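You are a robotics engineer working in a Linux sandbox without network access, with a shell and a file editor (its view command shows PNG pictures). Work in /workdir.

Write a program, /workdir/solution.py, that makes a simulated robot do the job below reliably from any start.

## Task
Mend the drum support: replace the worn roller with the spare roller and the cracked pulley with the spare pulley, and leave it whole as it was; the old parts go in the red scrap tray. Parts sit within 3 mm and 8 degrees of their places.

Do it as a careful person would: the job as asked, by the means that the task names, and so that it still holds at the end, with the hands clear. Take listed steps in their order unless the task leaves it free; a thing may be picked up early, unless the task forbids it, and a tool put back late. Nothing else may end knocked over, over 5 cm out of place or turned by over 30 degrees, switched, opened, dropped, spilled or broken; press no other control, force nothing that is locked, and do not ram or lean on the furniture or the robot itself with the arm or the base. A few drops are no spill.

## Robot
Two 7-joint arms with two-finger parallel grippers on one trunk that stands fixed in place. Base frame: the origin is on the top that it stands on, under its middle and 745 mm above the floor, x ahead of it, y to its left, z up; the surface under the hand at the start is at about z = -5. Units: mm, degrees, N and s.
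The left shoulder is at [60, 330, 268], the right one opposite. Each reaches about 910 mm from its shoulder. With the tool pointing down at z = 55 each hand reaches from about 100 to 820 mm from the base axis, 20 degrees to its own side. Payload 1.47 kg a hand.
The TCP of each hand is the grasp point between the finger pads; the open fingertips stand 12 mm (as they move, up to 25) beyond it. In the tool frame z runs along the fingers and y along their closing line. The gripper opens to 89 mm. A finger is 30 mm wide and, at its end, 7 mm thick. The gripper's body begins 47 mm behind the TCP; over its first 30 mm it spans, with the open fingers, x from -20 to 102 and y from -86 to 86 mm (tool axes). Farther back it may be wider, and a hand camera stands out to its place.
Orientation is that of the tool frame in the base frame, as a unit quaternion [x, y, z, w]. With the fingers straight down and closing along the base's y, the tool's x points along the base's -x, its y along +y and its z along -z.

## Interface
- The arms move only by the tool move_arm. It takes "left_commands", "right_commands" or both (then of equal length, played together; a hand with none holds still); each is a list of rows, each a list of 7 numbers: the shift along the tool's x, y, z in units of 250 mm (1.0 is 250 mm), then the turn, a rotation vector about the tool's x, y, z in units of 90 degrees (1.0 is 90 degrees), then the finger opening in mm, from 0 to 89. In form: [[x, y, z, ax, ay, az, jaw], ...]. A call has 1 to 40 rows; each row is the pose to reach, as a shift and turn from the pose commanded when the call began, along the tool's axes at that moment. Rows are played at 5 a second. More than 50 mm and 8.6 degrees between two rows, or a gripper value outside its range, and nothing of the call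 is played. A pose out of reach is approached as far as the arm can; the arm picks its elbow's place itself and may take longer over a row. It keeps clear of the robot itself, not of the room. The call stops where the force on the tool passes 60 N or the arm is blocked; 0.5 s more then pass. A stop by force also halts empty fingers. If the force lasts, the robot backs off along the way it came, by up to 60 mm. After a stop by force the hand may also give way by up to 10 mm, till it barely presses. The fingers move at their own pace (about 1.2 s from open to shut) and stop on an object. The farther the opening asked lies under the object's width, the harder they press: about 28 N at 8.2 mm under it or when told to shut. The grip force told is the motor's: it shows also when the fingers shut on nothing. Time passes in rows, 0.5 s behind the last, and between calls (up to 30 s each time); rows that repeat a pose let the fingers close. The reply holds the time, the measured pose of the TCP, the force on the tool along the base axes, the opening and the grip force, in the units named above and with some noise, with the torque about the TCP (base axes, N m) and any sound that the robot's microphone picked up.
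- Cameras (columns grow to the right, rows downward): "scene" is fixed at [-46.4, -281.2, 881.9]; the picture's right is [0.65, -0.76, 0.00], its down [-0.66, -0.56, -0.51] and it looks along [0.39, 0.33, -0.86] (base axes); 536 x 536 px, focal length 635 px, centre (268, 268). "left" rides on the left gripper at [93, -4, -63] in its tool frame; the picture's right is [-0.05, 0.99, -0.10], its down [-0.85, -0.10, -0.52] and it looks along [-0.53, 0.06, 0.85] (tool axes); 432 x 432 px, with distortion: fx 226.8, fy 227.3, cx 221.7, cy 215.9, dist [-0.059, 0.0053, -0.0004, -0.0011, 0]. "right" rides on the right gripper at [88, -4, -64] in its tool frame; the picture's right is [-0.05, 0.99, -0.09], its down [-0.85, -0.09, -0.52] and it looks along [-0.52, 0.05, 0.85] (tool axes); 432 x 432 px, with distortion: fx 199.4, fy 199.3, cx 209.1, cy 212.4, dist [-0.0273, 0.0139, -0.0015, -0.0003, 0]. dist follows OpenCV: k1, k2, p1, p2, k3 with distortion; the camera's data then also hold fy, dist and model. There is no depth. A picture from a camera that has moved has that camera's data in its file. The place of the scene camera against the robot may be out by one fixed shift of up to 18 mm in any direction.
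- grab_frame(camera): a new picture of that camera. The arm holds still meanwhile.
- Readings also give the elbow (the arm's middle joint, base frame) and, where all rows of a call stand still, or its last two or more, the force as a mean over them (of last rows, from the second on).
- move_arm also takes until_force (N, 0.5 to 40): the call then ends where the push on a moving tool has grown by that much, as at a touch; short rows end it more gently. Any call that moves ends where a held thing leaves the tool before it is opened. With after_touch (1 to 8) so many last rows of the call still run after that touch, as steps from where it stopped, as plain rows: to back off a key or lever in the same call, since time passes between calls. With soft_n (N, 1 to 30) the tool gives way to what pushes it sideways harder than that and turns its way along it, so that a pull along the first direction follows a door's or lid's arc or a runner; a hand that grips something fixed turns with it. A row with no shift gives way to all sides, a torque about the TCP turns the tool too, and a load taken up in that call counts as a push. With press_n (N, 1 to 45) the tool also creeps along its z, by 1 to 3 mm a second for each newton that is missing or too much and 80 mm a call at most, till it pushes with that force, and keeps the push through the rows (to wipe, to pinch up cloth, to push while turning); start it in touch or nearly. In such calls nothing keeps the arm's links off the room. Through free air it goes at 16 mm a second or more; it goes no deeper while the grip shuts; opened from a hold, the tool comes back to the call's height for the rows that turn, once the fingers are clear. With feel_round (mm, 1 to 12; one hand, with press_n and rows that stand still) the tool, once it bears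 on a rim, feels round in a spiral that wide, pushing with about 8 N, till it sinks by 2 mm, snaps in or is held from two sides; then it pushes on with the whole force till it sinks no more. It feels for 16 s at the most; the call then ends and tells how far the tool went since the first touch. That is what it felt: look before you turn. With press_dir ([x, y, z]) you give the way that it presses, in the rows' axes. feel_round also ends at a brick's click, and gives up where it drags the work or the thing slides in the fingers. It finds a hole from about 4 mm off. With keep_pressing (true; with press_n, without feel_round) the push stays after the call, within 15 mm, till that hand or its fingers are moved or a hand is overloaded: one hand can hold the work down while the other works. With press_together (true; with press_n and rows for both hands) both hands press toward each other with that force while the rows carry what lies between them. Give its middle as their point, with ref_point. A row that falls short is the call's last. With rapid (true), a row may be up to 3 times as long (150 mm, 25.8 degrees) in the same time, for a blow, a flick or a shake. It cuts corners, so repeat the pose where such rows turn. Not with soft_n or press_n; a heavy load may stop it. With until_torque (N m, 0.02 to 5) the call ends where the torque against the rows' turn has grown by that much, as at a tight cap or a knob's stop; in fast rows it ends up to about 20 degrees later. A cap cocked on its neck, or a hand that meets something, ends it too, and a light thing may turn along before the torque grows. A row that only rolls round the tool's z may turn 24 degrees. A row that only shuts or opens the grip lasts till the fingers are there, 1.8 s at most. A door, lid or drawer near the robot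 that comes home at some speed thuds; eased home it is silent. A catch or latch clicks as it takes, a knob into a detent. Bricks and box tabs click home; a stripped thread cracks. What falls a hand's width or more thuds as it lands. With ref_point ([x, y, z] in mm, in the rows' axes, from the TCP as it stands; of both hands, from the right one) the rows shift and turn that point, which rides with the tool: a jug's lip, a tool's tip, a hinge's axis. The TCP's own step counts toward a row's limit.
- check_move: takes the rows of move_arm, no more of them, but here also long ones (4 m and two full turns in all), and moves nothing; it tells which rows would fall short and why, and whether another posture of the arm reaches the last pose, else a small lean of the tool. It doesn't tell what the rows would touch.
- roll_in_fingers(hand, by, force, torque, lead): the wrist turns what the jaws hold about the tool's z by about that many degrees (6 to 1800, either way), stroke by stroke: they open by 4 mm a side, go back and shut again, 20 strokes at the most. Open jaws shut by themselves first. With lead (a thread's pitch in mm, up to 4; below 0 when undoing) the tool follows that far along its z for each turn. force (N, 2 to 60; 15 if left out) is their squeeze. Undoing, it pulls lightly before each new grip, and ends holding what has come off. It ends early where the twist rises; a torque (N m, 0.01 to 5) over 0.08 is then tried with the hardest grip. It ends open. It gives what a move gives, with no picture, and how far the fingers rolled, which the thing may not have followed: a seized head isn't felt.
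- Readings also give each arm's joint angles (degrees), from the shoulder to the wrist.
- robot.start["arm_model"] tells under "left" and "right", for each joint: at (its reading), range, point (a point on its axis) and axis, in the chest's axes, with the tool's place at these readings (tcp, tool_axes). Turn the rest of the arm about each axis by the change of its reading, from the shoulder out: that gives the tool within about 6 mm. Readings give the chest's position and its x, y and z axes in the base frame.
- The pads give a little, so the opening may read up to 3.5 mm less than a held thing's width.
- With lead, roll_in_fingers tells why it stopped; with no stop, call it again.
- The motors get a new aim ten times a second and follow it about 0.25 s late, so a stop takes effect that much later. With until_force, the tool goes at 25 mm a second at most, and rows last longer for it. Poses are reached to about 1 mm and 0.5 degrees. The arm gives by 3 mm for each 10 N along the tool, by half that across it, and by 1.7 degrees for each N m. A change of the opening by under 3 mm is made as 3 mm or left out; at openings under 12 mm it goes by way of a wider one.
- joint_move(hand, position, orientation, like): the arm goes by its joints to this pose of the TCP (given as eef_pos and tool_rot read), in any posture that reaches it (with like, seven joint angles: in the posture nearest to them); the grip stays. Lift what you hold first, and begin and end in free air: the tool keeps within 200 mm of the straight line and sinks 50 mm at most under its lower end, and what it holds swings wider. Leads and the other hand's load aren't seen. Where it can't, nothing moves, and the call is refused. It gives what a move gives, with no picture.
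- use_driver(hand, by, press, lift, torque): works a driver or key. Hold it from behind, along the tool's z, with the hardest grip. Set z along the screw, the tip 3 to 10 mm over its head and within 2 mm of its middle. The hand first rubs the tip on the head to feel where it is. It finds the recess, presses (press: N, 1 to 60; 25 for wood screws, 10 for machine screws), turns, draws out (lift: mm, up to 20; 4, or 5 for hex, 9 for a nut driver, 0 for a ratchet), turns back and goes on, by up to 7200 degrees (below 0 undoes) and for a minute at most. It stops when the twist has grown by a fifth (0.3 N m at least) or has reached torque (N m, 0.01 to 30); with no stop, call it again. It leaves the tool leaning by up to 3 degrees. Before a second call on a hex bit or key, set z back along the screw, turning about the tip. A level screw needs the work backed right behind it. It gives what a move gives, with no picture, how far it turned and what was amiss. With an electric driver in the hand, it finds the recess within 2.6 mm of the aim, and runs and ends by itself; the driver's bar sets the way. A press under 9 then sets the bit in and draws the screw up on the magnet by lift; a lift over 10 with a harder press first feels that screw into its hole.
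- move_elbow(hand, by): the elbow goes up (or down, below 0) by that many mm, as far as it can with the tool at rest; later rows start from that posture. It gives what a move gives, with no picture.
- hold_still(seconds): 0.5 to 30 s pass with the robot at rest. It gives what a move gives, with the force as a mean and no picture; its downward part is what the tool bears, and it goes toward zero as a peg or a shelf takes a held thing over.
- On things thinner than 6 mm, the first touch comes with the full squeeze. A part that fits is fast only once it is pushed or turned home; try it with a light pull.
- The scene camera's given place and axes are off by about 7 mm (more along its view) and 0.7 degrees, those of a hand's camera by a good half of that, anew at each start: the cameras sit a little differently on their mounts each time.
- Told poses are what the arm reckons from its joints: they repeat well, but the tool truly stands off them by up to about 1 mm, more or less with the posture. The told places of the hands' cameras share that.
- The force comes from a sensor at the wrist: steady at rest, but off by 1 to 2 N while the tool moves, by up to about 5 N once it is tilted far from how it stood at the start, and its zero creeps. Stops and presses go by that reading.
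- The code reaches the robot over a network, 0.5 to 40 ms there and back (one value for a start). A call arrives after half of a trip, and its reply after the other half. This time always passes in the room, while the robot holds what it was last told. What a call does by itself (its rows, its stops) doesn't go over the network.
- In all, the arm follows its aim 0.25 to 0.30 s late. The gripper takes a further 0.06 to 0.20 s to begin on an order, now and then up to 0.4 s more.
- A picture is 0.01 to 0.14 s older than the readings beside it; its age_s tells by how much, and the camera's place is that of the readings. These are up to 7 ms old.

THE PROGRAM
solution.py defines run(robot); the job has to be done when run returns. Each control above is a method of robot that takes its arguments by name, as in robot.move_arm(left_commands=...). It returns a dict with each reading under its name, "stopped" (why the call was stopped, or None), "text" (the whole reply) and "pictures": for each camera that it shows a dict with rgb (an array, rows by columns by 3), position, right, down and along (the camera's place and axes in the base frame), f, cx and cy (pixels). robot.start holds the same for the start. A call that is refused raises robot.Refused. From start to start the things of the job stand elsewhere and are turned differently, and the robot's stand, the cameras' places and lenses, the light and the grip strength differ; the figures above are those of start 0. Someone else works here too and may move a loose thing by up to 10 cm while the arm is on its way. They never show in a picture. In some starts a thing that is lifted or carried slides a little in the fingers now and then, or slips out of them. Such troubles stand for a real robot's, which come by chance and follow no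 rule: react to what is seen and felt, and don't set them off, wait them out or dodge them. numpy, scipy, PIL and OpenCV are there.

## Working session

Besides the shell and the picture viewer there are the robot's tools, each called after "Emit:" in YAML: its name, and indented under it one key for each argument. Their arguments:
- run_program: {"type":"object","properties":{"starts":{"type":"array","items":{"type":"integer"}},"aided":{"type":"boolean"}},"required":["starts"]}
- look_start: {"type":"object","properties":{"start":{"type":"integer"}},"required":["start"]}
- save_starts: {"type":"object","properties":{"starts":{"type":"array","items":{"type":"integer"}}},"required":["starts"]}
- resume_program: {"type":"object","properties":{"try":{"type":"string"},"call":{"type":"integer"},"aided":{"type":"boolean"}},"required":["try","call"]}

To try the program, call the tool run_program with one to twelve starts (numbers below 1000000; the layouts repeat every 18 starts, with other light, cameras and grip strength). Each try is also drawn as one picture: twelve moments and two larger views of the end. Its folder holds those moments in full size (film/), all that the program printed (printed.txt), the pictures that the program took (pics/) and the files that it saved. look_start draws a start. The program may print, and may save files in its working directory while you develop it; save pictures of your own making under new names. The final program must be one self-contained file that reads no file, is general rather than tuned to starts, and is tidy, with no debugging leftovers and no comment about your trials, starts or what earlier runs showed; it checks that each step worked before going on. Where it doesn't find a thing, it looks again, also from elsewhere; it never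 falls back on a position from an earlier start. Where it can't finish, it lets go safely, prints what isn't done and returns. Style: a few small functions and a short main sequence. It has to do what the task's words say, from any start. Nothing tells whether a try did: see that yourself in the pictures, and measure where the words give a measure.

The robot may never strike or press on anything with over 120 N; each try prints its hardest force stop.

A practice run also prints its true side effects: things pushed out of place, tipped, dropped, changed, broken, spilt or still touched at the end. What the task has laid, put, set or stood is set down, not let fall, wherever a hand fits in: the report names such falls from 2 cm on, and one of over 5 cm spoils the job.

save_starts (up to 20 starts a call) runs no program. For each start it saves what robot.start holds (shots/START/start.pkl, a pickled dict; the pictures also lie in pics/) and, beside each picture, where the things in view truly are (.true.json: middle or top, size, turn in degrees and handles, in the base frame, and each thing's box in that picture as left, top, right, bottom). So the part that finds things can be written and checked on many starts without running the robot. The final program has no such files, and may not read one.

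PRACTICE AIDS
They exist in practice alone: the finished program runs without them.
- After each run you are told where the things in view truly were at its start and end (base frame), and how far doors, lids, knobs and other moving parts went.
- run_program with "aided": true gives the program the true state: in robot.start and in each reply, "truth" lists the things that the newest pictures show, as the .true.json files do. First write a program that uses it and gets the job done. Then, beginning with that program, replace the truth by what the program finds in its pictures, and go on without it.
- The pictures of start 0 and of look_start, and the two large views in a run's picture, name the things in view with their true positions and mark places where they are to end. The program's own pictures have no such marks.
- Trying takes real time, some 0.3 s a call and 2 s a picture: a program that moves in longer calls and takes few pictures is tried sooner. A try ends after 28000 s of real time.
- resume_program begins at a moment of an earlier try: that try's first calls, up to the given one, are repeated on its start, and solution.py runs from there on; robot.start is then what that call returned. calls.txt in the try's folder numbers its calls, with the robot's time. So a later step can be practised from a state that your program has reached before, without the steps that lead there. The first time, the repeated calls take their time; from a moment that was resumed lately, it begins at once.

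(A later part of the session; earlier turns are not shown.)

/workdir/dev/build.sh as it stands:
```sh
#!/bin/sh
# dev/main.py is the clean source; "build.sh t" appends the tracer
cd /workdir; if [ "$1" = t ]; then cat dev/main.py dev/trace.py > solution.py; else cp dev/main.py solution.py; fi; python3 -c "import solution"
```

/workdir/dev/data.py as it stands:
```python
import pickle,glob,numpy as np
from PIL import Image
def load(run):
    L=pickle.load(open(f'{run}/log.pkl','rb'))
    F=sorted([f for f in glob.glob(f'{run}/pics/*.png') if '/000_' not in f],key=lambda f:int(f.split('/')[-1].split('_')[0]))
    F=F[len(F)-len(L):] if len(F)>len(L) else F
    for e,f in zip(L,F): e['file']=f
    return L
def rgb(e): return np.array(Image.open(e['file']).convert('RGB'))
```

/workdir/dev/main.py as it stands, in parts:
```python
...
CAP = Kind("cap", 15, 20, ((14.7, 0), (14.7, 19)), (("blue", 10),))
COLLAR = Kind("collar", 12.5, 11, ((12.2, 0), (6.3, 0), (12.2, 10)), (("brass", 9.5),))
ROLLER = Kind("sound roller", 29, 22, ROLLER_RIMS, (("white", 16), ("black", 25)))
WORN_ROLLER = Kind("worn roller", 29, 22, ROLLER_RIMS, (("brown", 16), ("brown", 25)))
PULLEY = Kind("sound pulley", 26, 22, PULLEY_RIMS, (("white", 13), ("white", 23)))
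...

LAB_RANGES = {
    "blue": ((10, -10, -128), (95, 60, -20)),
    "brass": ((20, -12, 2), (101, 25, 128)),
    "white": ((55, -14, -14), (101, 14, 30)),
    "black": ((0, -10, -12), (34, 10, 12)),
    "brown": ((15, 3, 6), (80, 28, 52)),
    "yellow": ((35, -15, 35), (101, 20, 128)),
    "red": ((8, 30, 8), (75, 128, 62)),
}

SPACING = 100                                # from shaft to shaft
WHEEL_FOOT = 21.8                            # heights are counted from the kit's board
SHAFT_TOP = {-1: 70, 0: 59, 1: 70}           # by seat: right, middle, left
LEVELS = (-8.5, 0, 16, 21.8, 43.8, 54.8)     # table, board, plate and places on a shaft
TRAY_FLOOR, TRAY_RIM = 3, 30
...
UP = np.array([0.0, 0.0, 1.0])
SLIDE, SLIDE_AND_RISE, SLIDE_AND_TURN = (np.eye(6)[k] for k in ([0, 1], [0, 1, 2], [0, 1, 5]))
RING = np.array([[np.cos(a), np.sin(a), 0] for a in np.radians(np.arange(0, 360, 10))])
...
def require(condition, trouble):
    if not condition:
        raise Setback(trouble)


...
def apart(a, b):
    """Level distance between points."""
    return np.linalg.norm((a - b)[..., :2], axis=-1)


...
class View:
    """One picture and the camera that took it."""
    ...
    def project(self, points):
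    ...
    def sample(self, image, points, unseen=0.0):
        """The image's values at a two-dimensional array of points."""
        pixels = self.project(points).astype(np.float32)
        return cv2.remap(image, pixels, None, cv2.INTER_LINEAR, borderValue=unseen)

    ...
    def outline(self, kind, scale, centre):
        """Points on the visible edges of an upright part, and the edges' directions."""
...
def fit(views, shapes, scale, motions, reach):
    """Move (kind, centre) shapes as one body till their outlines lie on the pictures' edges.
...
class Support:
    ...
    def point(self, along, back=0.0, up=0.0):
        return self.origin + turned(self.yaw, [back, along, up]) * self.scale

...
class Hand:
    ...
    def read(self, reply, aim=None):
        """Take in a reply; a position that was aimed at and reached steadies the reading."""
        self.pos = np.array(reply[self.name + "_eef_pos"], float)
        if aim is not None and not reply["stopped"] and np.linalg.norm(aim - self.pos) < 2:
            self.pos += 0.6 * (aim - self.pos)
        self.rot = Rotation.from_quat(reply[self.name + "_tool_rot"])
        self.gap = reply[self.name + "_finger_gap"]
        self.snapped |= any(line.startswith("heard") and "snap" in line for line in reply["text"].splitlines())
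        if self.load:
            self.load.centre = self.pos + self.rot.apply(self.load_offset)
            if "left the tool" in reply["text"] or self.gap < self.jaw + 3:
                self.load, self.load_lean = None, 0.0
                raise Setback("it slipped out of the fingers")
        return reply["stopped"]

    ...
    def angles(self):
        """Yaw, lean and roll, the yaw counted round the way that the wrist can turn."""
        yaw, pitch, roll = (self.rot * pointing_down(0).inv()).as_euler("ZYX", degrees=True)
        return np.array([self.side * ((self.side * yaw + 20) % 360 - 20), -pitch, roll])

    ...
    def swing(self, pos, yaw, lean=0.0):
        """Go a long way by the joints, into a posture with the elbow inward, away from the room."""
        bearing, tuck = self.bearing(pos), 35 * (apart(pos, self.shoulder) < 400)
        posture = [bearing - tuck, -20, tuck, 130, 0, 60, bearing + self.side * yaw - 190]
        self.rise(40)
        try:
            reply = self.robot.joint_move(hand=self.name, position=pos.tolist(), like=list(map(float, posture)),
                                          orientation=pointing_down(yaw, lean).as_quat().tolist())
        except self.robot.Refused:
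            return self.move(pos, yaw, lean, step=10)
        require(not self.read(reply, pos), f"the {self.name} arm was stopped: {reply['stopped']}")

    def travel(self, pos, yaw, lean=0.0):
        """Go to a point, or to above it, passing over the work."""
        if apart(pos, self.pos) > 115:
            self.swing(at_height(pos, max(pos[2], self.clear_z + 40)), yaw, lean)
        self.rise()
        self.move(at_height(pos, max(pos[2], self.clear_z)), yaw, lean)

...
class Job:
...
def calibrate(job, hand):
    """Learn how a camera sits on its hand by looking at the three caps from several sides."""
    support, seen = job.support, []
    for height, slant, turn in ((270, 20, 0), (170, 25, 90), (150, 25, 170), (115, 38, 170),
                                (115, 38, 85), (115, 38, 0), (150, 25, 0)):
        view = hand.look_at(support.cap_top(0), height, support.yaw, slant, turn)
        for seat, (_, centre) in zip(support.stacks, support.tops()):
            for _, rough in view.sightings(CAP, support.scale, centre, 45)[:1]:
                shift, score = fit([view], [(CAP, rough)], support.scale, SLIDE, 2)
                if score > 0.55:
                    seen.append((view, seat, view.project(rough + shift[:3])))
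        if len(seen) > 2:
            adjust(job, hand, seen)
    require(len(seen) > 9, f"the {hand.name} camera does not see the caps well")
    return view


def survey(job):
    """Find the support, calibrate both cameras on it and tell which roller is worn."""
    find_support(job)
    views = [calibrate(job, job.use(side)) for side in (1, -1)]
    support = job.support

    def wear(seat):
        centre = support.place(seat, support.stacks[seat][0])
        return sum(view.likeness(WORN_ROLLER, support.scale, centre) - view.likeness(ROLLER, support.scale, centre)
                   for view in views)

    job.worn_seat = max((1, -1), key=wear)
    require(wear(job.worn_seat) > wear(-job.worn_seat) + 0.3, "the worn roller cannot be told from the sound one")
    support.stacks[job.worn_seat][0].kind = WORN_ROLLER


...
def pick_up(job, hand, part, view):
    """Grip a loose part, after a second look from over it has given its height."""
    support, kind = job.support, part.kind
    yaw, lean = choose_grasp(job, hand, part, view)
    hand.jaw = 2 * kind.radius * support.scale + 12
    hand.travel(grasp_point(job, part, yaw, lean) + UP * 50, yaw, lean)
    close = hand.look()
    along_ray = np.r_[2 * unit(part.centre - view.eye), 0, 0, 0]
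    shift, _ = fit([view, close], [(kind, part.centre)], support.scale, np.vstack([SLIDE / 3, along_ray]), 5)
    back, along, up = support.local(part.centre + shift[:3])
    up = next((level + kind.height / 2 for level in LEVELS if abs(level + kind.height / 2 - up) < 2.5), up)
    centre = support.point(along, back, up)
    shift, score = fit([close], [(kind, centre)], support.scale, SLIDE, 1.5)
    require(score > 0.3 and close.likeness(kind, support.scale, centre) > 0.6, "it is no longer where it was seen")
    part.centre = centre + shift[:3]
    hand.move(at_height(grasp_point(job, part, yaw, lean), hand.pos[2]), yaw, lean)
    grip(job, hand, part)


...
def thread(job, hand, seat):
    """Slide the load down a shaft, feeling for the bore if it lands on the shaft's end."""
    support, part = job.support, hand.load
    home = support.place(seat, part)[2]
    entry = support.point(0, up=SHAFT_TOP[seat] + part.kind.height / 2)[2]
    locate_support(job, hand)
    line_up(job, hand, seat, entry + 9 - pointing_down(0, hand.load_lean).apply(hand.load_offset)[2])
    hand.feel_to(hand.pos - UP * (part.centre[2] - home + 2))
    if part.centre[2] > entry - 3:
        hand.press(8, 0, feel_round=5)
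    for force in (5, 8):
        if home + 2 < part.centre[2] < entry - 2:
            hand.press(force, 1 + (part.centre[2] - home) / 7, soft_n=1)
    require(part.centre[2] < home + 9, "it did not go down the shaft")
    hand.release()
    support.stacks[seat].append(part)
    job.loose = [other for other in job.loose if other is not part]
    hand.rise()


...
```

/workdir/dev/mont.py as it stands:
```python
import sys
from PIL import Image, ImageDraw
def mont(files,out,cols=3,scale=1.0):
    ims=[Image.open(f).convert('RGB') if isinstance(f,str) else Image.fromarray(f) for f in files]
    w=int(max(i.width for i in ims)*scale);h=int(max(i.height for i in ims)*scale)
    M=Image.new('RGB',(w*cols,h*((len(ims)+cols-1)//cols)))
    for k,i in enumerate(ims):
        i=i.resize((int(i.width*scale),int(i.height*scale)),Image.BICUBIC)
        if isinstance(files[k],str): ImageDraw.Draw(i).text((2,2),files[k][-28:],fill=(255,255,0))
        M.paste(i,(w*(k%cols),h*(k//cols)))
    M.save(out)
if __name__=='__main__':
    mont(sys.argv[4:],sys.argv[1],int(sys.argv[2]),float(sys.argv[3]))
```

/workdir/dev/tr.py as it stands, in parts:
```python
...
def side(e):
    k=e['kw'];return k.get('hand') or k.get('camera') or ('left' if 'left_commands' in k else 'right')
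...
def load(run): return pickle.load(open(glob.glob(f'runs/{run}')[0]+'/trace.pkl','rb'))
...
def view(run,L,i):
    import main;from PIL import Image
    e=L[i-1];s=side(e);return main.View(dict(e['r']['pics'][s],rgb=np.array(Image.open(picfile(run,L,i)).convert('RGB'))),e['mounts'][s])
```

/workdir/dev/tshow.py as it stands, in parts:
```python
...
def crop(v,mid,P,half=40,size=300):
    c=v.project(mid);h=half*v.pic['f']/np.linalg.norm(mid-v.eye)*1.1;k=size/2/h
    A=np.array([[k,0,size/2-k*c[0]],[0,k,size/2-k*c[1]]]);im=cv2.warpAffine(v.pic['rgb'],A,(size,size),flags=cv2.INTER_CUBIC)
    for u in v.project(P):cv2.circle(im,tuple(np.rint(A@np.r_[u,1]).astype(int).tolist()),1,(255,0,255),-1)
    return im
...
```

View /workdir/tmp/m.png

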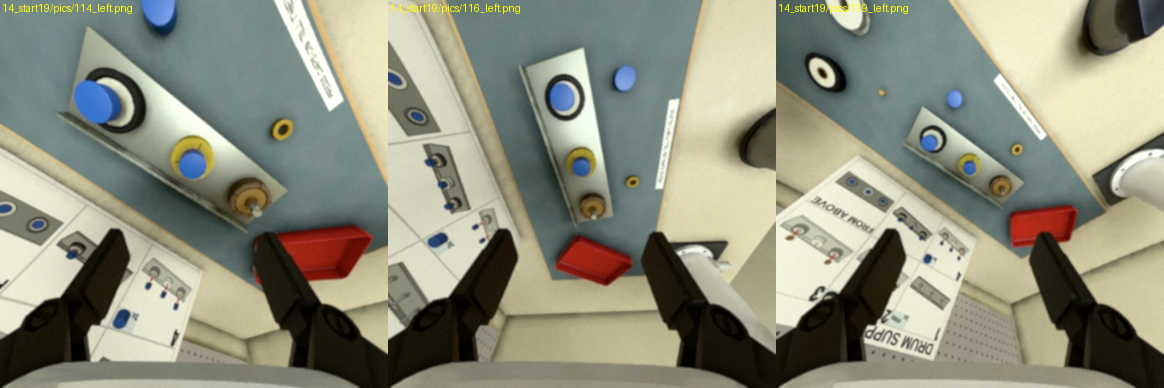

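Emit:
save_starts:
  starts: [2001,2002,2003,2004,2005,2006,2007,2008,2009,2010,2011,2012,2013,2014,2015,2016,2017,2018,2019,2020]

```text
shots/2001: start.pkl, pics/000_scene.true.json, pics/000_right.true.json, pics/000_left.true.json
shots/2002: start.pkl, pics/000_scene.true.json, pics/000_right.true.json, pics/000_left.true.json
shots/2003: start.pkl, pics/000_scene.true.json, pics/000_right.true.json, pics/000_left.true.json
shots/2004: start.pkl, pics/000_scene.true.json, pics/000_right.true.json, pics/000_left.true.json
shots/2005: start.pkl, pics/000_scene.true.json, pics/000_right.true.json, pics/000_left.true.json
shots/2006: start.pkl, pics/000_scene.true.json, pics/000_right.true.json, pics/000_left.true.json
shots/2007: start.pkl, pics/000_scene.true.json, pics/000_right.true.json, pics/000_left.true.json
shots/2008: start.pkl, pics/000_scene.true.json, pics/000_right.true.json, pics/000_left.true.json
shots/2009: start.pkl, pics/000_scene.true.json, pics/000_right.true.json, pics/000_left.true.json
shots/2010: start.pkl, pics/000_scene.true.json, pics/000_right.true.json, pics/000_left.true.json
shots/2011: start.pkl, pics/000_scene.true.json, pics/000_right.true.json, pics/000_left.true.json
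shots/2012: start.pkl, pics/000_scene.true.json, pics/000_right.true.json, pics/000_left.true.json
shots/2013: start.pkl, pics/000_scene.true.json, pics/000_right.true.json, pics/000_left.true.json
shots/2014: start.pkl, pics/000_scene.true.json, pics/000_right.true.json, pics/000_left.true.json
shots/2015: start.pkl, pics/000_scene.true.json, pics/000_right.true.json, pics/000_left.true.json
shots/2016: start.pkl, pics/000_scene.true.json, pics/000_right.true.json, pics/000_left.true.json
shots/2017: start.pkl, pics/000_scene.true.json, pics/000_right.true.json, pics/000_left.true.json
shots/2018: start.pkl, pics/000_scene.true.json, pics/000_right.true.json, pics/000_left.true.json
shots/2019: start.pkl, pics/000_scene.true.json, pics/000_right.true.json, pics/000_left.true.json
shots/2020: start.pkl, pics/000_scene.true.json, pics/000_right.true.json, pics/000_left.true.json
```

```bash
cd /workdir && cat > dev/tcol.py <<'E'
import sys,glob,pickle,json; sys.path[:0]=['dev']
from main import *
np.set_printoptions(suppress=True,precision=0,linewidth=200)
B={'retaining cap':(CAP,[7]),'worn roller':(ROLLER,[18,25]),'cracked pulley':(PULLEY,[21]),'spare pulley':(PULLEY,[16]),'spare roller':(ROLLER,[15,25])}
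C={}
for d in sorted(glob.glob('shots/*')):
    st=pickle.load(open(d+'/start.pkl','rb'))
    for side in('left','right'):
        T=json.load(open(glob.glob(f'{d}/pics/*{side}.true.json')[0]));T=T['things'] if isinstance(T,dict) else T
        v=View(st['pictures'][side],np.zeros(6))
        for t in T:
            if t['name']=='red scrap tray':
                l=v.sample(v.lab,np.array(t['centre'])+RING[None]*25)[0]
                if np.median(l[:,1])>15:C.setdefault('tray',[]).append(np.median(l,0))
            if t['name'] not in B:continue
            k,rs=B[t['name']];c=np.array(t['centre']);s=t['size'][0]/2/k.radius;uv=v.project(c)
            if not(20<uv[0]<410 and 20<uv[1]<215):continue
            m,sc=fit([v],[(k,c)],s,SLIDE,6)
            if sc<.45:continue
            for r in rs:C.setdefault((t['name'],r),[]).append(np.median(v.sample(v.lab,c+m[:3]+UP*k.height*s/2+RING[None]*r*s)[0],0))
for k,a in C.items():
    a=np.array(a);print(k,len(a),*[f'{n} {np.percentile(a[:,i],[0,5,50,95,100])}' for i,n in enumerate('Lab')])
E
python3 dev/tcol.py; python3 dev/tr.py 014_start10 229 236; python3 dev/tr.py 014_start19 271 278
```

```text
('retaining cap', 7) 226 L [30. 43. 54. 68. 79.] a [-1.  4. 12. 22. 29.] b [-73. -65. -51. -38. -31.]
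('worn roller', 18) 37 L [39. 42. 50. 61. 62.] a [ 3.  4.  8. 13. 15.] b [-2.  5. 13. 21. 22.]
('worn roller', 25) 37 L [32. 35. 45. 54. 58.] a [ 1.  1.  6. 10. 12.] b [ 6.  8. 13. 19. 22.]
('cracked pulley', 21) 57 L [60. 62. 71. 81. 84.] a [-11.  -8.  -1.   6.  16.] b [45. 47. 53. 63. 73.]
tray 52 L [34. 37. 44. 53. 58.] a [47. 48. 57. 63. 71.] b [31. 32. 41. 52. 55.]
('spare roller', 15) 63 L [ 78.  80.  91. 100. 100.] a [-12.  -7.  -2.   4.   6.] b [-5. -0. 10. 17. 21.]
('spare roller', 25) 63 L [ 9. 11. 19. 31. 34.] a [-5. -4. -1.  2.  3.] b [-6. -3.  2.  6.  7.]
('spare pulley', 16) 47 L [ 80.  83.  92. 100. 100.] a [-12.  -7.  -1.   5.   7.] b [-9. -4.  5. 15. 19.]
229 locate_support>look_at>look l [391.6  36.    4.2] 11.01 
230 travel>move l [372.4 129.3 115.5] F [-0.2 -0.1 -0.1] g 23.5  
231 line_up>feel_to l [372.6 128.8 107.4] F [0. 0. 0.] g 23.5 {'until_force': 4} 
232 thread>line_up>look l [390.9  35.7   4.2] 10.57 
233 line_up>move l [372.7 129.7 107.3] F [ 0.1  0.1 -0.1] g 23.5  
234 thread>feel_to l [372.8 129.2  95.9] F [-0.3 -0.1  0.8] g 23.5 {'until_force': 4} 
235 thread>press l [373.3 132.   70.9] F [0.  0.5 0.9] g 23.5 {'press_n': 8, 'feel_round': 5} ['the left tool went since the first touch: [0.4, 2.9, -25.0]', 'stopped in row 2 (left hand): it sank and bears again, or is']
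236 release>set_jaw l [373.3 132.   70.9] F [0.2 0.  0.1] g 33.6  
271 locate_support>look_at>look l [343.6  15.5   0.7] 10.8 
272 travel>move l [324.7 104.6 110.5] F [-0.2 -0.4  0.2] g 22.9  
273 line_up>feel_to l [325.3 104.7 102. ] F [ 0.1 -0.2  0.1] g 22.9 {'until_force': 4} 
274 thread>line_up>look l [344.5  15.3   0.7] 10.86 
275 line_up>move l [325.3 105.8 101.9] F [-0.3 -0.5 -0.1] g 22.9  
276 thread>feel_to l [325.  105.7  90.6] F [ 0.1 -0.3  0.3] g 22.9 {'until_force': 4} 
277 thread>press l [326.5 107.4  65.9] F [-0.2  0.4  1.4] g 22.9 {'press_n': 8, 'feel_round': 5} ['the left tool went since the first touch: [0.3, 2.6, -24.3]', 'stopped in row 2 (left hand): it sank and bears again, or is']
278 release>set_jaw l [326.5 107.5  65.8] F [-0.2 -0.1  0.2] g 32.8  
```

```bash
cd /workdir && cat > dev/tgrip.py <<'E'
import sys; sys.path[:0]=['dev']
from tr import *
from main import *
from tshow import crop
from mont import mont
N={'cap':('retaining cap',CAP),'collar':('thrust collar',COLLAR),'sound roller':('spare roller',ROLLER),'sound pulley':('spare pulley',PULLEY)}
ims=[]
for run in sorted(r[5:] for p in sys.argv[1:] for r in glob.glob(f'runs/{p}*')):
    L=load(run);o=[]
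    for i,e in enumerate(L):
        if e['where'].endswith('pick_up>grip>look') and 'mount' in e['where']:
            s=side(e);n,off,lean=L[i+1]['loads'][s];r=L[i-1]['r'];p=np.array(r[s+'_eef_pos']);R=Rotation.from_quat(r[s+'_tool_rot'])
            t=min([t for t in e['r'].get('truth',[]) if t['name']==N[n][0]],key=lambda t:np.linalg.norm(t['centre']-p),default={'centre':p})
            o.append(f"{n[-6:]} {off} {R.inv().apply(t['centre']-p)} {lean:.0f}")
            if n=='collar':
                v=view(run,L,i+1);c=p+R.apply(off);ims.append(crop(v,c,v.outline(COLLAR,e['sup'][2],c)[0],22))
    print(run,*o,sep=' | ')
mont(ims,'tmp/m.png',4,1)
E
python3 dev/tgrip.py 014
```

```text
Traceback (most recent call last):
  File "/workdir/dev/tgrip.py", line 16, in <module>
    v=view(run,L,i+1);c=p+R.apply(off);ims.append(crop(v,c,v.outline(COLLAR,e['sup'][2],c)[0],22))
                                                  ~~~~^^^^^^^^^^^^^^^^^^^^^^^^^^^^^^^^^^^^^^^^^^^
  File "/workdir/dev/tshow.py", line 7, in crop
    c=v.project(mid);h=half*v.pic['f']/np.linalg.norm(mid-v.eye)*1.1;k=size/2/h
                            ^^^^^
AttributeError: 'View' object has no attribute 'pic'
```

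View /workdir/tmp/m.png

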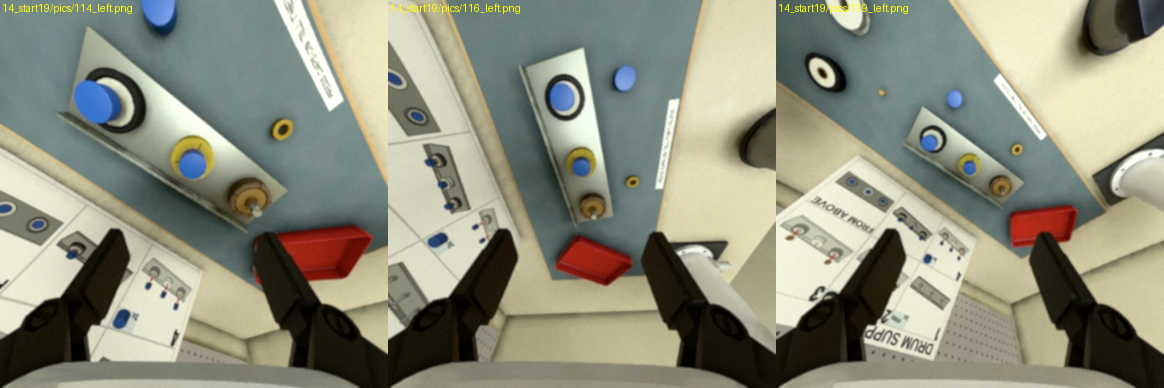

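```bash
cd /workdir && sed -i 's/v\.pic\[/v.picture[/g' dev/tshow.py && python3 dev/tgrip.py 014
```

```text
014_start10 | roller [ 1.4  0.4 12.6] [-0.3  0.3 12.3] 0 | pulley [ 0.5 -0.5 14. ] [-0.  -0.2 13.9] 0 | collar [-1.  -0.2 22. ] [ 0.3 -0.9 19.3] 0 | cap [ 1.4 -0.7 16.8] [-1.5 -0.4 16.7] 0 | cap [ 0.2 -0.8 16.6] [-1.8 -0.7 16.4] 0
014_start19 | roller [ 0.6 -0.2 13.4] [-0.8  0.7 14.5] -0 | pulley [ 0.3 -0.2 14.1] [-0.6 -0.2 15. ] 0 | collar [-2.2  0.1 21.7] [-0.1  0.2 20.1] -0 | cap [ 0.8 -0.6 16.7] [ 0.2 -0.1 17.7] -0 | cap [-0.3 -0.6 16.6] [-1.4  0.2 17.6] 0
014_start7 | roller [ 1.4  0.  13.2] [-0.6 -0.4 14. ] 0 | pulley [-0.2 -0.2 18.3] [-1.5 -0.3 19.6] 16 | collar [-0.3 -0.  21.1] [-0.9 -0.3 21.8] 0 | cap [ 0.2 -0.3 16.9] [-1.5  0.4 17.8] -0 | cap [ 0.2  0.7 16.9] [-1.  -0.2 17.8] 0
014_start8 | roller [ 1.5  0.2 12.1] [-0.3 -0.1 13.2] -0 | pulley [ 0.5  0.  13.3] [-1.1  0.4 14.6] -0 | collar [-0.4 -0.1 20.6] [-0.8  0.  21.2] 0 | cap [ 0.8 -0.1 16.2] [-0.3  0.5 17.3] -0 | cap [ 0.4 -0.5 16.1] [-1.1  0.1 17.1] 0
```

View /workdir/tmp/m.png

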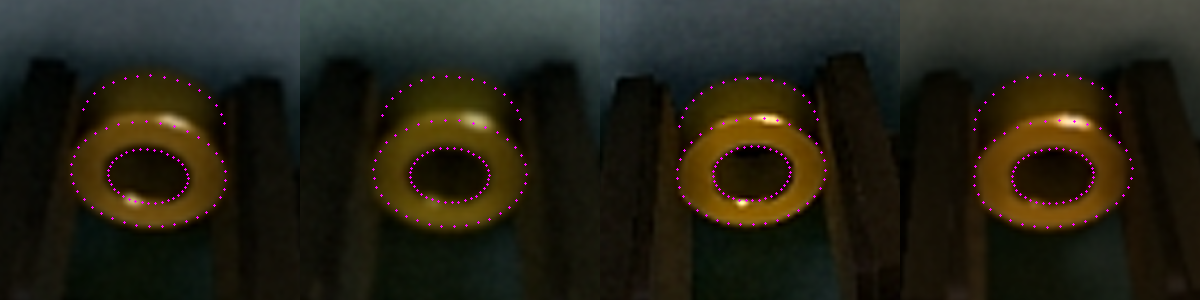

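```bash
cd /workdir && python3 - <<'E'
import sys,json; sys.path[:0]=['dev']
from tr import *
from main import *
np.set_printoptions(precision=2)
D={};ZB={}
for n in range(18):
    T=[]
    for f in glob.glob(f'shots/{n}/pics/*.true.json'):
        t=json.load(open(f));T+=t['things'] if isinstance(t,dict) else t
    s=[t for t in T if t['name']=='roller kit board'][0]['size'][0]/858.6
    Z={}
    for t in T:
        if t['name'] in('spare roller','worn roller','cracked pulley','retaining cap','thrust collar'):Z.setdefault(t['name'],set()).add((t['centre'][2]+sum(t['foot_top_z']))/3)
    z0=min(Z['spare roller'])
    for k,v in Z.items():D.setdefault(k,[]).append([(min(v)-z0)/s+11,(max(v)-z0)/s+11])
    ZB[n]=(np.mean([z0-11*s,min(Z['worn roller'])-33*s,min(Z['retaining cap'])-54*s,max(Z['retaining cap'])-65*s]),s)
for k,v in D.items():print(k,np.mean(v,0))
for run in ('013_start36','014_start10','014_start19','014_start7','014_start8'):
    L=load(run);zb,s=ZB[int(run.split('start')[1])%18]
    e=[e for e in L if e['where'].endswith('find_support>feel_to')][0]
    sd=[(e['loads']['left'][0],round(e['r']['left_eef_pos'][2]-e['loads']['left'][1][2]-L[-1]['sup'][0][2]-s*{'cap':10,'collar':5.5}.get(e['loads']['left'][0],14),1).item()) for e in L if e['where'].endswith('set_down>feel_to')]
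    print(run,'dz %.2f ds %.3f'%(L[-1]['sup'][0][2]-zb,L[-1]['sup'][2]-s),e['r']['left_force'],sd,L[-1]['mounts']['left'])
E
```

```text
spare roller [11. 11.]
thrust collar [49.45 49.45]
retaining cap [54.34 65.35]
worn roller [32.98 32.98]
cracked pulley [32.98 32.98]
013_start36 dz 1.10 ds -0.005 [-0.2, -0.1, 0.7] [('cap', -0.8), ('collar', -0.7), ('worn roller', 0.6), ('cap', -0.6), ('cracked pulley', 0.7)] [-2.88  0.94 -7.37 -0.01 -0.05 -0.14]
014_start10 dz -0.59 ds -0.005 [0.0, 0.0, 0.7] [('cap', -1.0), ('collar', -0.2), ('worn roller', 0.3), ('cap', -0.9), ('cracked pulley', 0.7)] [-0.17  0.01  6.8   0.26 -0.15 -0.19]
014_start19 dz 0.81 ds -0.006 [-0.2, 0.6, 0.8] [('cap', -0.4), ('collar', -0.5), ('worn roller', 0.8), ('cap', -0.8), ('cracked pulley', 0.8)] [-5.67 -0.8   3.79  0.31 -0.36  0.61]
014_start7 dz 0.93 ds -0.006 [-0.1, 0.0, 0.9] [('cap', -0.9), ('collar', -0.7), ('worn roller', 1.0), ('cap', -0.9), ('cracked pulley', 1.1)] [-0.36  2.15 -2.31  0.62 -0.69  0.22]Traceback (most recent call last):
  File "<stdin>", line 21, in <module>
KeyError: 'left'
```

```bash
cd /workdir && cat > dev/ed.py <<'E'
s=open('/workdir/dev/main.py').read()
def rep(a,b):
    global s
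    assert s.count(a)==1,(s.count(a),a)
    s=s.replace(a,b);open('/workdir/dev/main.py','w').write(s)
def cut(a,b,new=''):
    global s
    i=s.index(a);j=s.index(b,i);s=s[:i]+new+s[j:];open('/workdir/dev/main.py','w').write(s)
E
python3 - <<'E'
import sys; sys.path[:0]=['dev']
from ed import *
cut('LAB_RANGES = {','SPACING =','''LAB_RANGES = {
    "blue": ((10, -15, -128), (95, 60, -20)),
    "brass": ((20, -18, 0), (101, 28, 128)),
    "white": ((55, -20, -20), (101, 18, 32)),
    "black": ((-1, -12, -14), (42, 12, 14)),
    "brown": ((15, -5, 1), (80, 28, 58)),
    "yellow": ((35, -22, 33), (101, 26, 128)),
    "red": ((8, 30, 8), (80, 128, 70)),
}

''')
rep("WHEEL_FOOT = 21.8 ","WHEEL_FOOT = 22.4 ");rep("(-8.5, 0, 16, 21.8, 43.8, 54.8)","(-8.5, 0, 16, 22.4, 44.4, 55.4)")
rep('(("brown", 16), ("brown", 25))','(("brown", 14), ("brown", 25))')
cut('    def wear(seat):','    support.stacks[job.worn_seat][0].kind','''    def tyre_lightness(seat):
        tyre = support.point(seat * SPACING, up=WHEEL_FOOT + ROLLER.height) + RING[None] * 25 * support.scale
        return np.median([view.sample(view.lab, tyre)[..., 0] for view in views])

    job.worn_seat = max((1, -1), key=tyre_lightness)
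    require(tyre_lightness(job.worn_seat) > tyre_lightness(-job.worn_seat) + 6, "neither roller looks worn")
''')
rep('''    support, seen = job.support, []
    for height''','''    support, views, seen = job.support, [], []
    for height''')
rep('''slant, turn)
        for seat, (_, centre)''','''slant, turn)
        views.append(view)
        for seat, (_, centre)''')
rep('''caps well")
    return view
''','''caps well")
    return views[0]
''')
rep("35 * (apart(pos, self.shoulder) < 400)","np.interp(apart(pos, self.shoulder), [280, 380, 440], [55, 35, 0])")
rep("        if apart(pos, self.pos) > 115:\n","        if apart(pos, self.pos) > 115 or abs(yaw - self.angles()[0]) > 30 or self.elbow_out > 0:\n")
rep('''        self.gap = reply''','''        self.elbow_out = self.side * (reply[self.name + "_elbow"][1] - self.shoulder[1])
        self.gap = reply''')
rep('''    up = next((level + kind.height / 2 for level in LEVELS if abs(level + kind.height / 2 - up) < 2.5), up)
    centre = support.point(along, back, up)
''','''    usual = min(np.add(LEVELS, kind.height / 2), key=lambda level: abs(level - up))
    centre = support.point(along, back, usual if abs(usual - up) < 60 / kind.radius else up)
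''')
rep("if home + 2 < part.centre[2] < entry - 2:","if home + 3.5 < part.centre[2] < entry - 2:")
rep("1 + (part.centre[2] - home) / 7","1 + (part.centre[2] - home) / 5")
E
dev/build.sh t
```

```text
(no output)
```

Emit:
run_program:
  starts: [7,15,2,13,21,22,23,24]
  aided: true

```text
start 7: the program ran to its end; ended at 448 s after 332 calls; force stops 0; side effects: none; picture: runs/016_start7/film.png
truly, at the start (base frame, mm): spare roller middle [247.0, -223.0, 14.0], turned -124.0 degrees; support roller middle [308.0, -15.0, 34.0], turned -102.0 degrees; spare pulley middle [191.0, -266.0, 14.0], turned 115.0 degrees; thrust collar middle [345.0, 167.0, 50.0], turned -102.0 degrees; thrust collar middle [308.0, -15.0, 50.0], turned -102.0 degrees; retaining cap middle [345.0, 167.0, 64.0], turned -102.0 degrees; retaining cap middle [308.0, -15.0, 64.0], turned -102.0 degrees; retaining cap middle [326.0, 76.0, 54.0], turned -102.0 degrees; worn roller middle [345.0, 167.0, 34.0], turned -102.0 degrees; cracked pulley middle [326.0, 76.0, 34.0], turned -102.0 degrees; scrap top [413.0, 334.0, 8.0], turned 68.0 degrees; drum support middle [332.0, 75.0, 36.0], turned -102.0 degrees; red scrap tray middle [413.0, 334.0, 19.0], turned 68.0 degrees; roller kit board middle [321.0, 85.0, 5.0], turned -105.0 degrees; leaflet middle [595.0, -12.0, 128.0], turned -110.0 degrees
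truly, at the end (base frame, mm): spare roller middle [346.0, 167.0, 34.0], turned 10.0 degrees; support roller middle [308.0, -15.0, 34.0], turned -102.0 degrees; thrust collar middle [308.0, -15.0, 50.0], turned -102.0 degrees; retaining cap middle [345.0, 167.0, 64.0], turned -102.0 degrees; retaining cap middle [308.0, -15.0, 64.0], turned -102.0 degrees; worn roller middle [399.0, 302.0, 18.0], turned -24.0 degrees; cracked pulley middle [427.0, 369.0, 18.0], turned -12.0 degrees; scrap top [413.0, 334.0, 8.0], turned 68.0 degrees; red scrap tray middle [413.0, 334.0, 19.0], turned 68.0 degrees; drum support middle [332.0, 75.0, 36.0], turned -102.0 degrees; roller kit board middle [321.0, 85.0, 5.0], turned -105.0 degrees; leaflet middle [595.0, -12.0, 128.0], turned -110.0 degrees; hose seal box middle [497.0, -553.0, 24.0], turned -52.0 degrees
The drum support is mended.

start 15: the program ran to its end; ended at 562 s after 348 calls; force stops 0; side effects: dr idler is still touched; dr clip2 is still touched; picture: runs/016_start15/film.png
truly, at the start (base frame, mm): spare roller middle [347.0, -329.0, 16.0], turned -160.0 degrees; support roller middle [319.0, -60.0, 36.0], turned -89.0 degrees; spare pulley middle [295.0, -385.0, 11.0], turned -97.0 degrees; thrust collar middle [319.0, -60.0, 52.0], turned -89.0 degrees; retaining cap middle [315.0, 128.0, 67.0], turned -89.0 degrees; retaining cap middle [319.0, -60.0, 67.0], turned -89.0 degrees; retaining cap middle [317.0, 34.0, 56.0], turned -89.0 degrees; worn roller middle [315.0, 128.0, 36.0], turned -89.0 degrees; cracked pulley middle [317.0, 34.0, 36.0], turned -89.0 degrees; scrap top [340.0, 307.0, 9.0], turned 91.0 degrees; drum support middle [323.0, 34.0, 38.0], turned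 -89.0 degrees; leaflet middle [614.0, -2.0, 129.0], turned -89.0 degrees; roller kit board middle [322.0, 42.0, 7.0], turned -88.0 degrees; red scrap tray middle [340.0, 307.0, 21.0], turned 91.0 degrees
truly, at the end (base frame, mm): spare roller middle [315.0, 128.0, 36.0], turned -98.0 degrees; support roller middle [319.0, -60.0, 36.0], turned -89.0 degrees; spare pulley middle [221.0, 49.0, 34.0], turned -48.0 degrees; thrust collar middle [230.0, 88.0, 10.0], turned -88.0 degrees; thrust collar middle [319.0, -60.0, 52.0], turned -89.0 degrees; retaining cap middle [234.0, -66.0, 15.0], turned -89.0 degrees; retaining cap middle [319.0, -60.0, 67.0], turned -89.0 degrees; retaining cap middle [232.0, 6.0, 15.0], turned -92.0 degrees; worn roller middle [338.0, 346.0, 20.0], turned 11.0 degrees; cracked pulley middle [341.0, 269.0, 20.0], turned 11.0 degrees; scrap top [340.0, 307.0, 9.0], turned 91.0 degrees; drum support middle [323.0, 34.0, 38.0], turned -89.0 degrees; roller kit board middle [322.0, 42.0, 7.0], turned -88.0 degrees; red scrap tray middle [340.0, 307.0, 21.0], turned 91.0 degrees; leaflet middle [614.0, -2.0, 129.0], turned -89.0 degrees
Setback in the step 'fit the spare pulley': it did not go down the shaft.
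Setback in the step 'fit the spare pulley': something is in the way where it was to be set down.
Setback in the step 'fit the spare pulley': something is in the way where it was to be set down.
Setback in the step 'fit the spare pulley': something is in the way where it was to be set down.
Setback in the step 'fit the spare pulley': something is in the way where it was to be set down.
Setback in the step 'fit the spare pulley': something is in the way where it was to be set down.
Setback in the step 'stand clear': something is in the way where it was to be set down.
Setback in the step 'stand clear': something is in the way where it was to be set down.
Setback in the step 'stand clear': something is in the way where it was to be set down.
Setback in the step 'stand clear': something is in the way where it was to be set down.
Setback in the step 'stand clear': something is in the way where it was to be set down.
Setback in the step 'stand clear': something is in the way where it was to be set down.
Not done: fit the spare pulley; put the collar back; put the roller's cap back; put the pulley's cap back; check that both old parts lie in the tray.

start 2: the program ran to its end; ended at 453 s after 336 calls; force stops 0; side effects: none; picture: runs/016_start2/film.png
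truly, at the start (base frame, mm): spare roller middle [381.0, -102.0, 12.0], turned -21.0 degrees; support roller middle [375.0, 52.0, 33.0], turned -75.0 degrees; spare pulley middle [452.0, -295.0, 4.0], turned -97.0 degrees; thrust collar middle [375.0, 52.0, 48.0], turned -75.0 degrees; retaining cap middle [327.0, 232.0, 63.0], turned -75.0 degrees; retaining cap middle [375.0, 52.0, 63.0], turned -75.0 degrees; retaining cap middle [351.0, 142.0, 53.0], turned -75.0 degrees; worn roller middle [327.0, 232.0, 33.0], turned -75.0 degrees; cracked pulley middle [351.0, 142.0, 33.0], turned -75.0 degrees; scrap top [298.0, 413.0, 6.0], turned -168.0 degrees; drum support middle [356.0, 143.0, 35.0], turned -75.0 degrees; leaflet middle [634.0, 212.0, 126.0], turned -76.0 degrees; roller kit board middle [353.0, 129.0, 4.0], turned -77.0 degrees; red scrap tray middle [298.0, 413.0, 16.0], turned -168.0 degrees
truly, at the end (base frame, mm): spare roller middle [327.0, 232.0, 33.0], turned -12.0 degrees; support roller middle [375.0, 52.0, 33.0], turned -75.0 degrees; spare pulley middle [351.0, 142.0, 33.0], turned -57.0 degrees; retaining cap middle [327.0, 232.0, 63.0], turned -75.0 degrees; retaining cap middle [375.0, 52.0, 63.0], turned -75.0 degrees; retaining cap middle [351.0, 142.0, 53.0], turned -75.0 degrees; worn roller middle [337.0, 420.0, 16.0], turned 22.0 degrees; cracked pulley middle [259.0, 403.0, 16.0], turned 22.0 degrees; scrap top [298.0, 413.0, 6.0], turned -168.0 degrees; red scrap tray middle [298.0, 413.0, 16.0], turned -168.0 degrees; roller kit board middle [353.0, 129.0, 4.0], turned -77.0 degrees; drum support middle [356.0, 143.0, 35.0], turned -75.0 degrees; leaflet middle [634.0, 212.0, 126.0], turned -76.0 degrees
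The drum support is mended.

start 13: the program ran to its end; ended at 490 s after 350 calls; force stops 0; side effects: none; picture: runs/016_start13/film.png
truly, at the start (base frame, mm): spare roller middle [531.0, -394.0, 15.0], turned -2.0 degrees; support roller middle [395.0, -199.0, 36.0], turned -76.0 degrees; spare pulley middle [547.0, -315.0, 15.0], turned 12.0 degrees; thrust collar middle [395.0, -199.0, 51.0], turned -76.0 degrees; retaining cap middle [348.0, -19.0, 66.0], turned -76.0 degrees; retaining cap middle [395.0, -199.0, 66.0], turned -76.0 degrees; retaining cap middle [372.0, -109.0, 56.0], turned -76.0 degrees; worn roller middle [348.0, -19.0, 36.0], turned -76.0 degrees; cracked pulley middle [372.0, -109.0, 36.0], turned -76.0 degrees; scrap top [331.0, 167.0, 9.0], turned 101.0 degrees; leaflet middle [647.0, -6.0, 129.0], turned -77.0 degrees; drum support middle [377.0, -108.0, 38.0], turned -76.0 degrees; roller kit board middle [375.0, -108.0, 7.0], turned -76.0 degrees; red scrap tray middle [331.0, 167.0, 20.0], turned 101.0 degrees
truly, at the end (base frame, mm): spare roller middle [349.0, -19.0, 36.0], turned 137.0 degrees; support roller middle [395.0, -199.0, 36.0], turned -76.0 degrees; spare pulley middle [371.0, -109.0, 36.0], turned 135.0 degrees; thrust collar middle [348.0, -19.0, 51.0], turned -74.0 degrees; thrust collar middle [395.0, -199.0, 51.0], turned -76.0 degrees; retaining cap middle [348.0, -19.0, 66.0], turned -110.0 degrees; retaining cap middle [395.0, -199.0, 66.0], turned -76.0 degrees; retaining cap middle [372.0, -109.0, 56.0], turned -76.0 degrees; worn roller middle [324.0, 204.0, 19.0], turned -69.0 degrees; cracked pulley middle [339.0, 132.0, 19.0], turned -69.0 degrees; scrap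 top [331.0, 167.0, 9.0], turned 101.0 degrees; red scrap tray middle [331.0, 167.0, 20.0], turned 101.0 degrees; drum support middle [377.0, -108.0, 38.0], turned -76.0 degrees; roller kit board middle [375.0, -108.0, 7.0], turned -76.0 degrees; leaflet middle [647.0, -6.0, 129.0], turned -77.0 degrees
Setback in the step 'fit the spare pulley': it was not between the fingers.
The drum support is mended.

start 21: the program ran to its end; ended at 540 s after 389 calls; force stops 0; side effects: none; picture: runs/016_start21/film.png
truly, at the start (base frame, mm): spare roller middle [365.0, -223.0, 15.0], turned -104.0 degrees; support roller middle [288.0, -25.0, 36.0], turned -92.0 degrees; spare pulley middle [281.0, -325.0, 15.0], turned -62.0 degrees; thrust collar middle [288.0, -25.0, 51.0], turned -92.0 degrees; retaining cap middle [293.0, 164.0, 66.0], turned -92.0 degrees; retaining cap middle [288.0, -25.0, 66.0], turned -92.0 degrees; retaining cap middle [291.0, 69.0, 56.0], turned -92.0 degrees; worn roller middle [293.0, 164.0, 36.0], turned -92.0 degrees; cracked pulley middle [291.0, 69.0, 36.0], turned -92.0 degrees; scrap top [298.0, 347.0, 9.0], turned 93.0 degrees; red scrap tray middle [298.0, 347.0, 19.0], turned 93.0 degrees; leaflet middle [588.0, 18.0, 129.0], turned -89.0 degrees; drum support middle [296.0, 69.0, 38.0], turned -92.0 degrees; roller kit board middle [295.0, 69.0, 6.0], turned -92.0 degrees; hose seal box middle [586.0, -488.0, 29.0], turned -113.0 degrees
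truly, at the end (base frame, mm): spare roller middle [294.0, 164.0, 36.0], turned -95.0 degrees; support roller middle [288.0, -25.0, 36.0], turned -92.0 degrees; spare pulley middle [291.0, 69.0, 36.0], turned -116.0 degrees; thrust collar middle [288.0, -25.0, 51.0], turned -92.0 degrees; retaining cap middle [294.0, 164.0, 66.0], turned -92.0 degrees; retaining cap middle [288.0, -25.0, 66.0], turned -92.0 degrees; retaining cap middle [291.0, 69.0, 56.0], turned -98.0 degrees; worn roller middle [295.0, 387.0, 19.0], turned 13.0 degrees; cracked pulley middle [300.0, 307.0, 19.0], turned 8.0 degrees; scrap top [298.0, 347.0, 9.0], turned 93.0 degrees; red scrap tray middle [298.0, 347.0, 19.0], turned 93.0 degrees; drum support middle [297.0, 69.0, 38.0], turned -92.0 degrees; roller kit board middle [295.0, 69.0, 6.0], turned -92.0 degrees; leaflet middle [588.0, 18.0, 129.0], turned -89.0 degrees; hose seal box middle [586.0, -488.0, 29.0], turned -113.0 degrees
Setback in the step 'fit the spare pulley': it did not go down the shaft.
Setback in the step 'fit the spare pulley': something is in the way where it was to be set down.
Setback in the step 'fit the spare pulley': it slipped out of the fingers.
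The drum support is mended.

start 22: the program ran to its end; ended at 484 s after 347 calls; force stops 0; side effects: none; picture: runs/016_start22/film.png
truly, at the start (base frame, mm): spare roller middle [363.0, -332.0, 11.0], turned -74.0 degrees; support roller middle [295.0, -157.0, 32.0], turned -95.0 degrees; spare pulley middle [248.0, -409.0, 11.0], turned -23.0 degrees; thrust collar middle [295.0, -157.0, 47.0], turned -95.0 degrees; retaining cap middle [310.0, 29.0, 62.0], turned -95.0 degrees; retaining cap middle [295.0, -157.0, 62.0], turned -95.0 degrees; retaining cap middle [303.0, -64.0, 52.0], turned -95.0 degrees; worn roller middle [310.0, 29.0, 32.0], turned -95.0 degrees; cracked pulley middle [303.0, -64.0, 32.0], turned -95.0 degrees; scrap top [358.0, 212.0, 5.0], turned 82.0 degrees; leaflet middle [586.0, -135.0, 125.0], turned -91.0 degrees; hose seal box middle [610.0, -624.0, 26.0], turned -74.0 degrees; drum support middle [308.0, -64.0, 34.0], turned -95.0 degrees; red scrap tray middle [358.0, 212.0, 15.0], turned 82.0 degrees; roller kit board middle [307.0, -64.0, 2.0], turned -95.0 degrees
truly, at the end (base frame, mm): spare roller middle [311.0, 29.0, 32.0], turned 33.0 degrees; support roller middle [296.0, -157.0, 32.0], turned -95.0 degrees; spare pulley middle [303.0, -64.0, 32.0], turned 41.0 degrees; thrust collar middle [296.0, -157.0, 47.0], turned -95.0 degrees; retaining cap middle [310.0, 29.0, 62.0], turned -93.0 degrees; retaining cap middle [296.0, -157.0, 62.0], turned -95.0 degrees; retaining cap middle [303.0, -64.0, 52.0], turned -95.0 degrees; worn roller middle [361.0, 253.0, 15.0], turned 1.0 degrees; cracked pulley middle [351.0, 173.0, 15.0], turned -88.0 degrees; scrap top [358.0,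 212.0, 5.0], turned 82.0 degrees; red scrap tray middle [358.0, 212.0, 15.0], turned 82.0 degrees; drum support middle [308.0, -64.0, 34.0], turned -95.0 degrees; leaflet middle [586.0, -135.0, 125.0], turned -91.0 degrees; roller kit board middle [307.0, -64.0, 2.0], turned -95.0 degrees; hose seal box middle [610.0, -624.0, 26.0], turned -74.0 degrees
Setback in the step 'fit the spare roller': the fingers met something on their way down.
The drum support is mended.

start 23: the program ran to its end; ended at 483 s after 355 calls; force stops 0; side effects: none; picture: runs/016_start23/film.png
truly, at the start (base frame, mm): spare roller middle [451.0, -124.0, 10.0], turned 52.0 degrees; support roller middle [370.0, 35.0, 31.0], turned -73.0 degrees; spare pulley middle [474.0, -201.0, 10.0], turned -111.0 degrees; thrust collar middle [370.0, 35.0, 46.0], turned -73.0 degrees; retaining cap middle [314.0, 212.0, 61.0], turned -73.0 degrees; retaining cap middle [370.0, 35.0, 61.0], turned -73.0 degrees; retaining cap middle [342.0, 123.0, 50.0], turned -73.0 degrees; worn roller middle [314.0, 212.0, 31.0], turned -73.0 degrees; cracked pulley middle [342.0, 123.0, 31.0], turned -73.0 degrees; scrap top [321.0, 412.0, 4.0], turned -74.0 degrees; leaflet middle [610.0, 318.0, 124.0], turned -79.0 degrees; drum support middle [347.0, 125.0, 32.0], turned -73.0 degrees; red scrap tray middle [321.0, 412.0, 15.0], turned -74.0 degrees; roller kit board middle [336.0, 142.0, 1.0], turned -79.0 degrees
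truly, at the end (base frame, mm): spare roller middle [314.0, 211.0, 31.0], turned 71.0 degrees; support roller middle [370.0, 35.0, 31.0], turned -73.0 degrees; spare pulley middle [342.0, 123.0, 31.0], turned -52.0 degrees; thrust collar middle [370.0, 35.0, 46.0], turned -73.0 degrees; retaining cap middle [314.0, 212.0, 61.0], turned -73.0 degrees; retaining cap middle [370.0, 35.0, 61.0], turned -73.0 degrees; retaining cap middle [342.0, 124.0, 50.0], turned -74.0 degrees; worn roller middle [310.0, 452.0, 14.0], turned 26.0 degrees; cracked pulley middle [332.0, 373.0, 14.0], turned 26.0 degrees; scrap top [321.0, 412.0, 4.0], turned -74.0 degrees; red scrap tray middle [321.0, 412.0, 15.0], turned -74.0 degrees; leaflet middle [610.0, 318.0, 124.0], turned -79.0 degrees; roller kit board middle [336.0, 142.0, 1.0], turned -79.0 degrees; drum support middle [347.0, 125.0, 32.0], turned -73.0 degrees; hose seal box middle [780.0, -339.0, 26.0], turned -113.0 degrees
Setback in the step 'put the collar back': it slipped out of the fingers.
The drum support is mended.

start 24: the program ran to its end; ended at 479 s after 344 calls; force stops 0; side effects: none; picture: runs/016_start24/film.png
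truly, at the start (base frame, mm): spare roller middle [476.0, -339.0, 18.0], turned 74.0 degrees; support roller middle [349.0, -163.0, 40.0], turned -98.0 degrees; spare pulley middle [368.0, -478.0, 18.0], turned -137.0 degrees; thrust collar middle [375.0, 34.0, 56.0], turned -98.0 degrees; thrust collar middle [349.0, -163.0, 56.0], turned -98.0 degrees; retaining cap middle [375.0, 34.0, 72.0], turned -98.0 degrees; retaining cap middle [349.0, -163.0, 72.0], turned -98.0 degrees; retaining cap middle [362.0, -64.0, 61.0], turned -98.0 degrees; worn roller middle [375.0, 34.0, 40.0], turned -98.0 degrees; cracked pulley middle [362.0, -64.0, 40.0], turned -98.0 degrees; scrap top [422.0, 237.0, 11.0], turned 163.0 degrees; leaflet middle [680.0, 11.0, 131.0], turned -92.0 degrees; drum support middle [368.0, -65.0, 42.0], turned -98.0 degrees; roller kit board middle [387.0, -75.0, 8.0], turned -93.0 degrees; red scrap tray middle [422.0, 237.0, 23.0], turned 163.0 degrees
truly, at the end (base frame, mm): spare roller middle [375.0, 35.0, 40.0], turned -158.0 degrees; support roller middle [349.0, -163.0, 40.0], turned -98.0 degrees; spare pulley middle [362.0, -64.0, 40.0], turned 2.0 degrees; retaining cap middle [375.0, 35.0, 72.0], turned -101.0 degrees; retaining cap middle [349.0, -163.0, 72.0], turned -98.0 degrees; retaining cap middle [362.0, -64.0, 61.0], turned -99.0 degrees; worn roller middle [387.0, 246.0, 22.0], turned -7.0 degrees; cracked pulley middle [457.0, 226.0, 22.0], turned -7.0 degrees; scrap top [422.0, 237.0, 11.0], turned 163.0 degrees; red scrap tray middle [422.0, 237.0, 23.0], turned 163.0 degrees; leaflet middle [680.0, 11.0, 131.0], turned -92.0 degrees; drum support middle [368.0, -65.0, 42.0], turned -98.0 degrees; roller kit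 board middle [387.0, -75.0, 8.0], turned -93.0 degrees
The drum support is mended.
```

```bash
cd /workdir; python3 dev/tr.py 015; python3 dev/tgrip.py 015
```

```text
Traceback (most recent call last):
  File "/workdir/dev/tgrip.py", line 18, in <module>
    mont(ims,'tmp/m.png',4,1)
    ~~~~^^^^^^^^^^^^^^^^^^^^^
  File "/workdir/dev/mont.py", line 5, in mont
    w=int(max(i.width for i in ims)*scale);h=int(max(i.height for i in ims)*scale)
          ~~~^^^^^^^^^^^^^^^^^^^^^^
ValueError: max() iterable argument is empty
```

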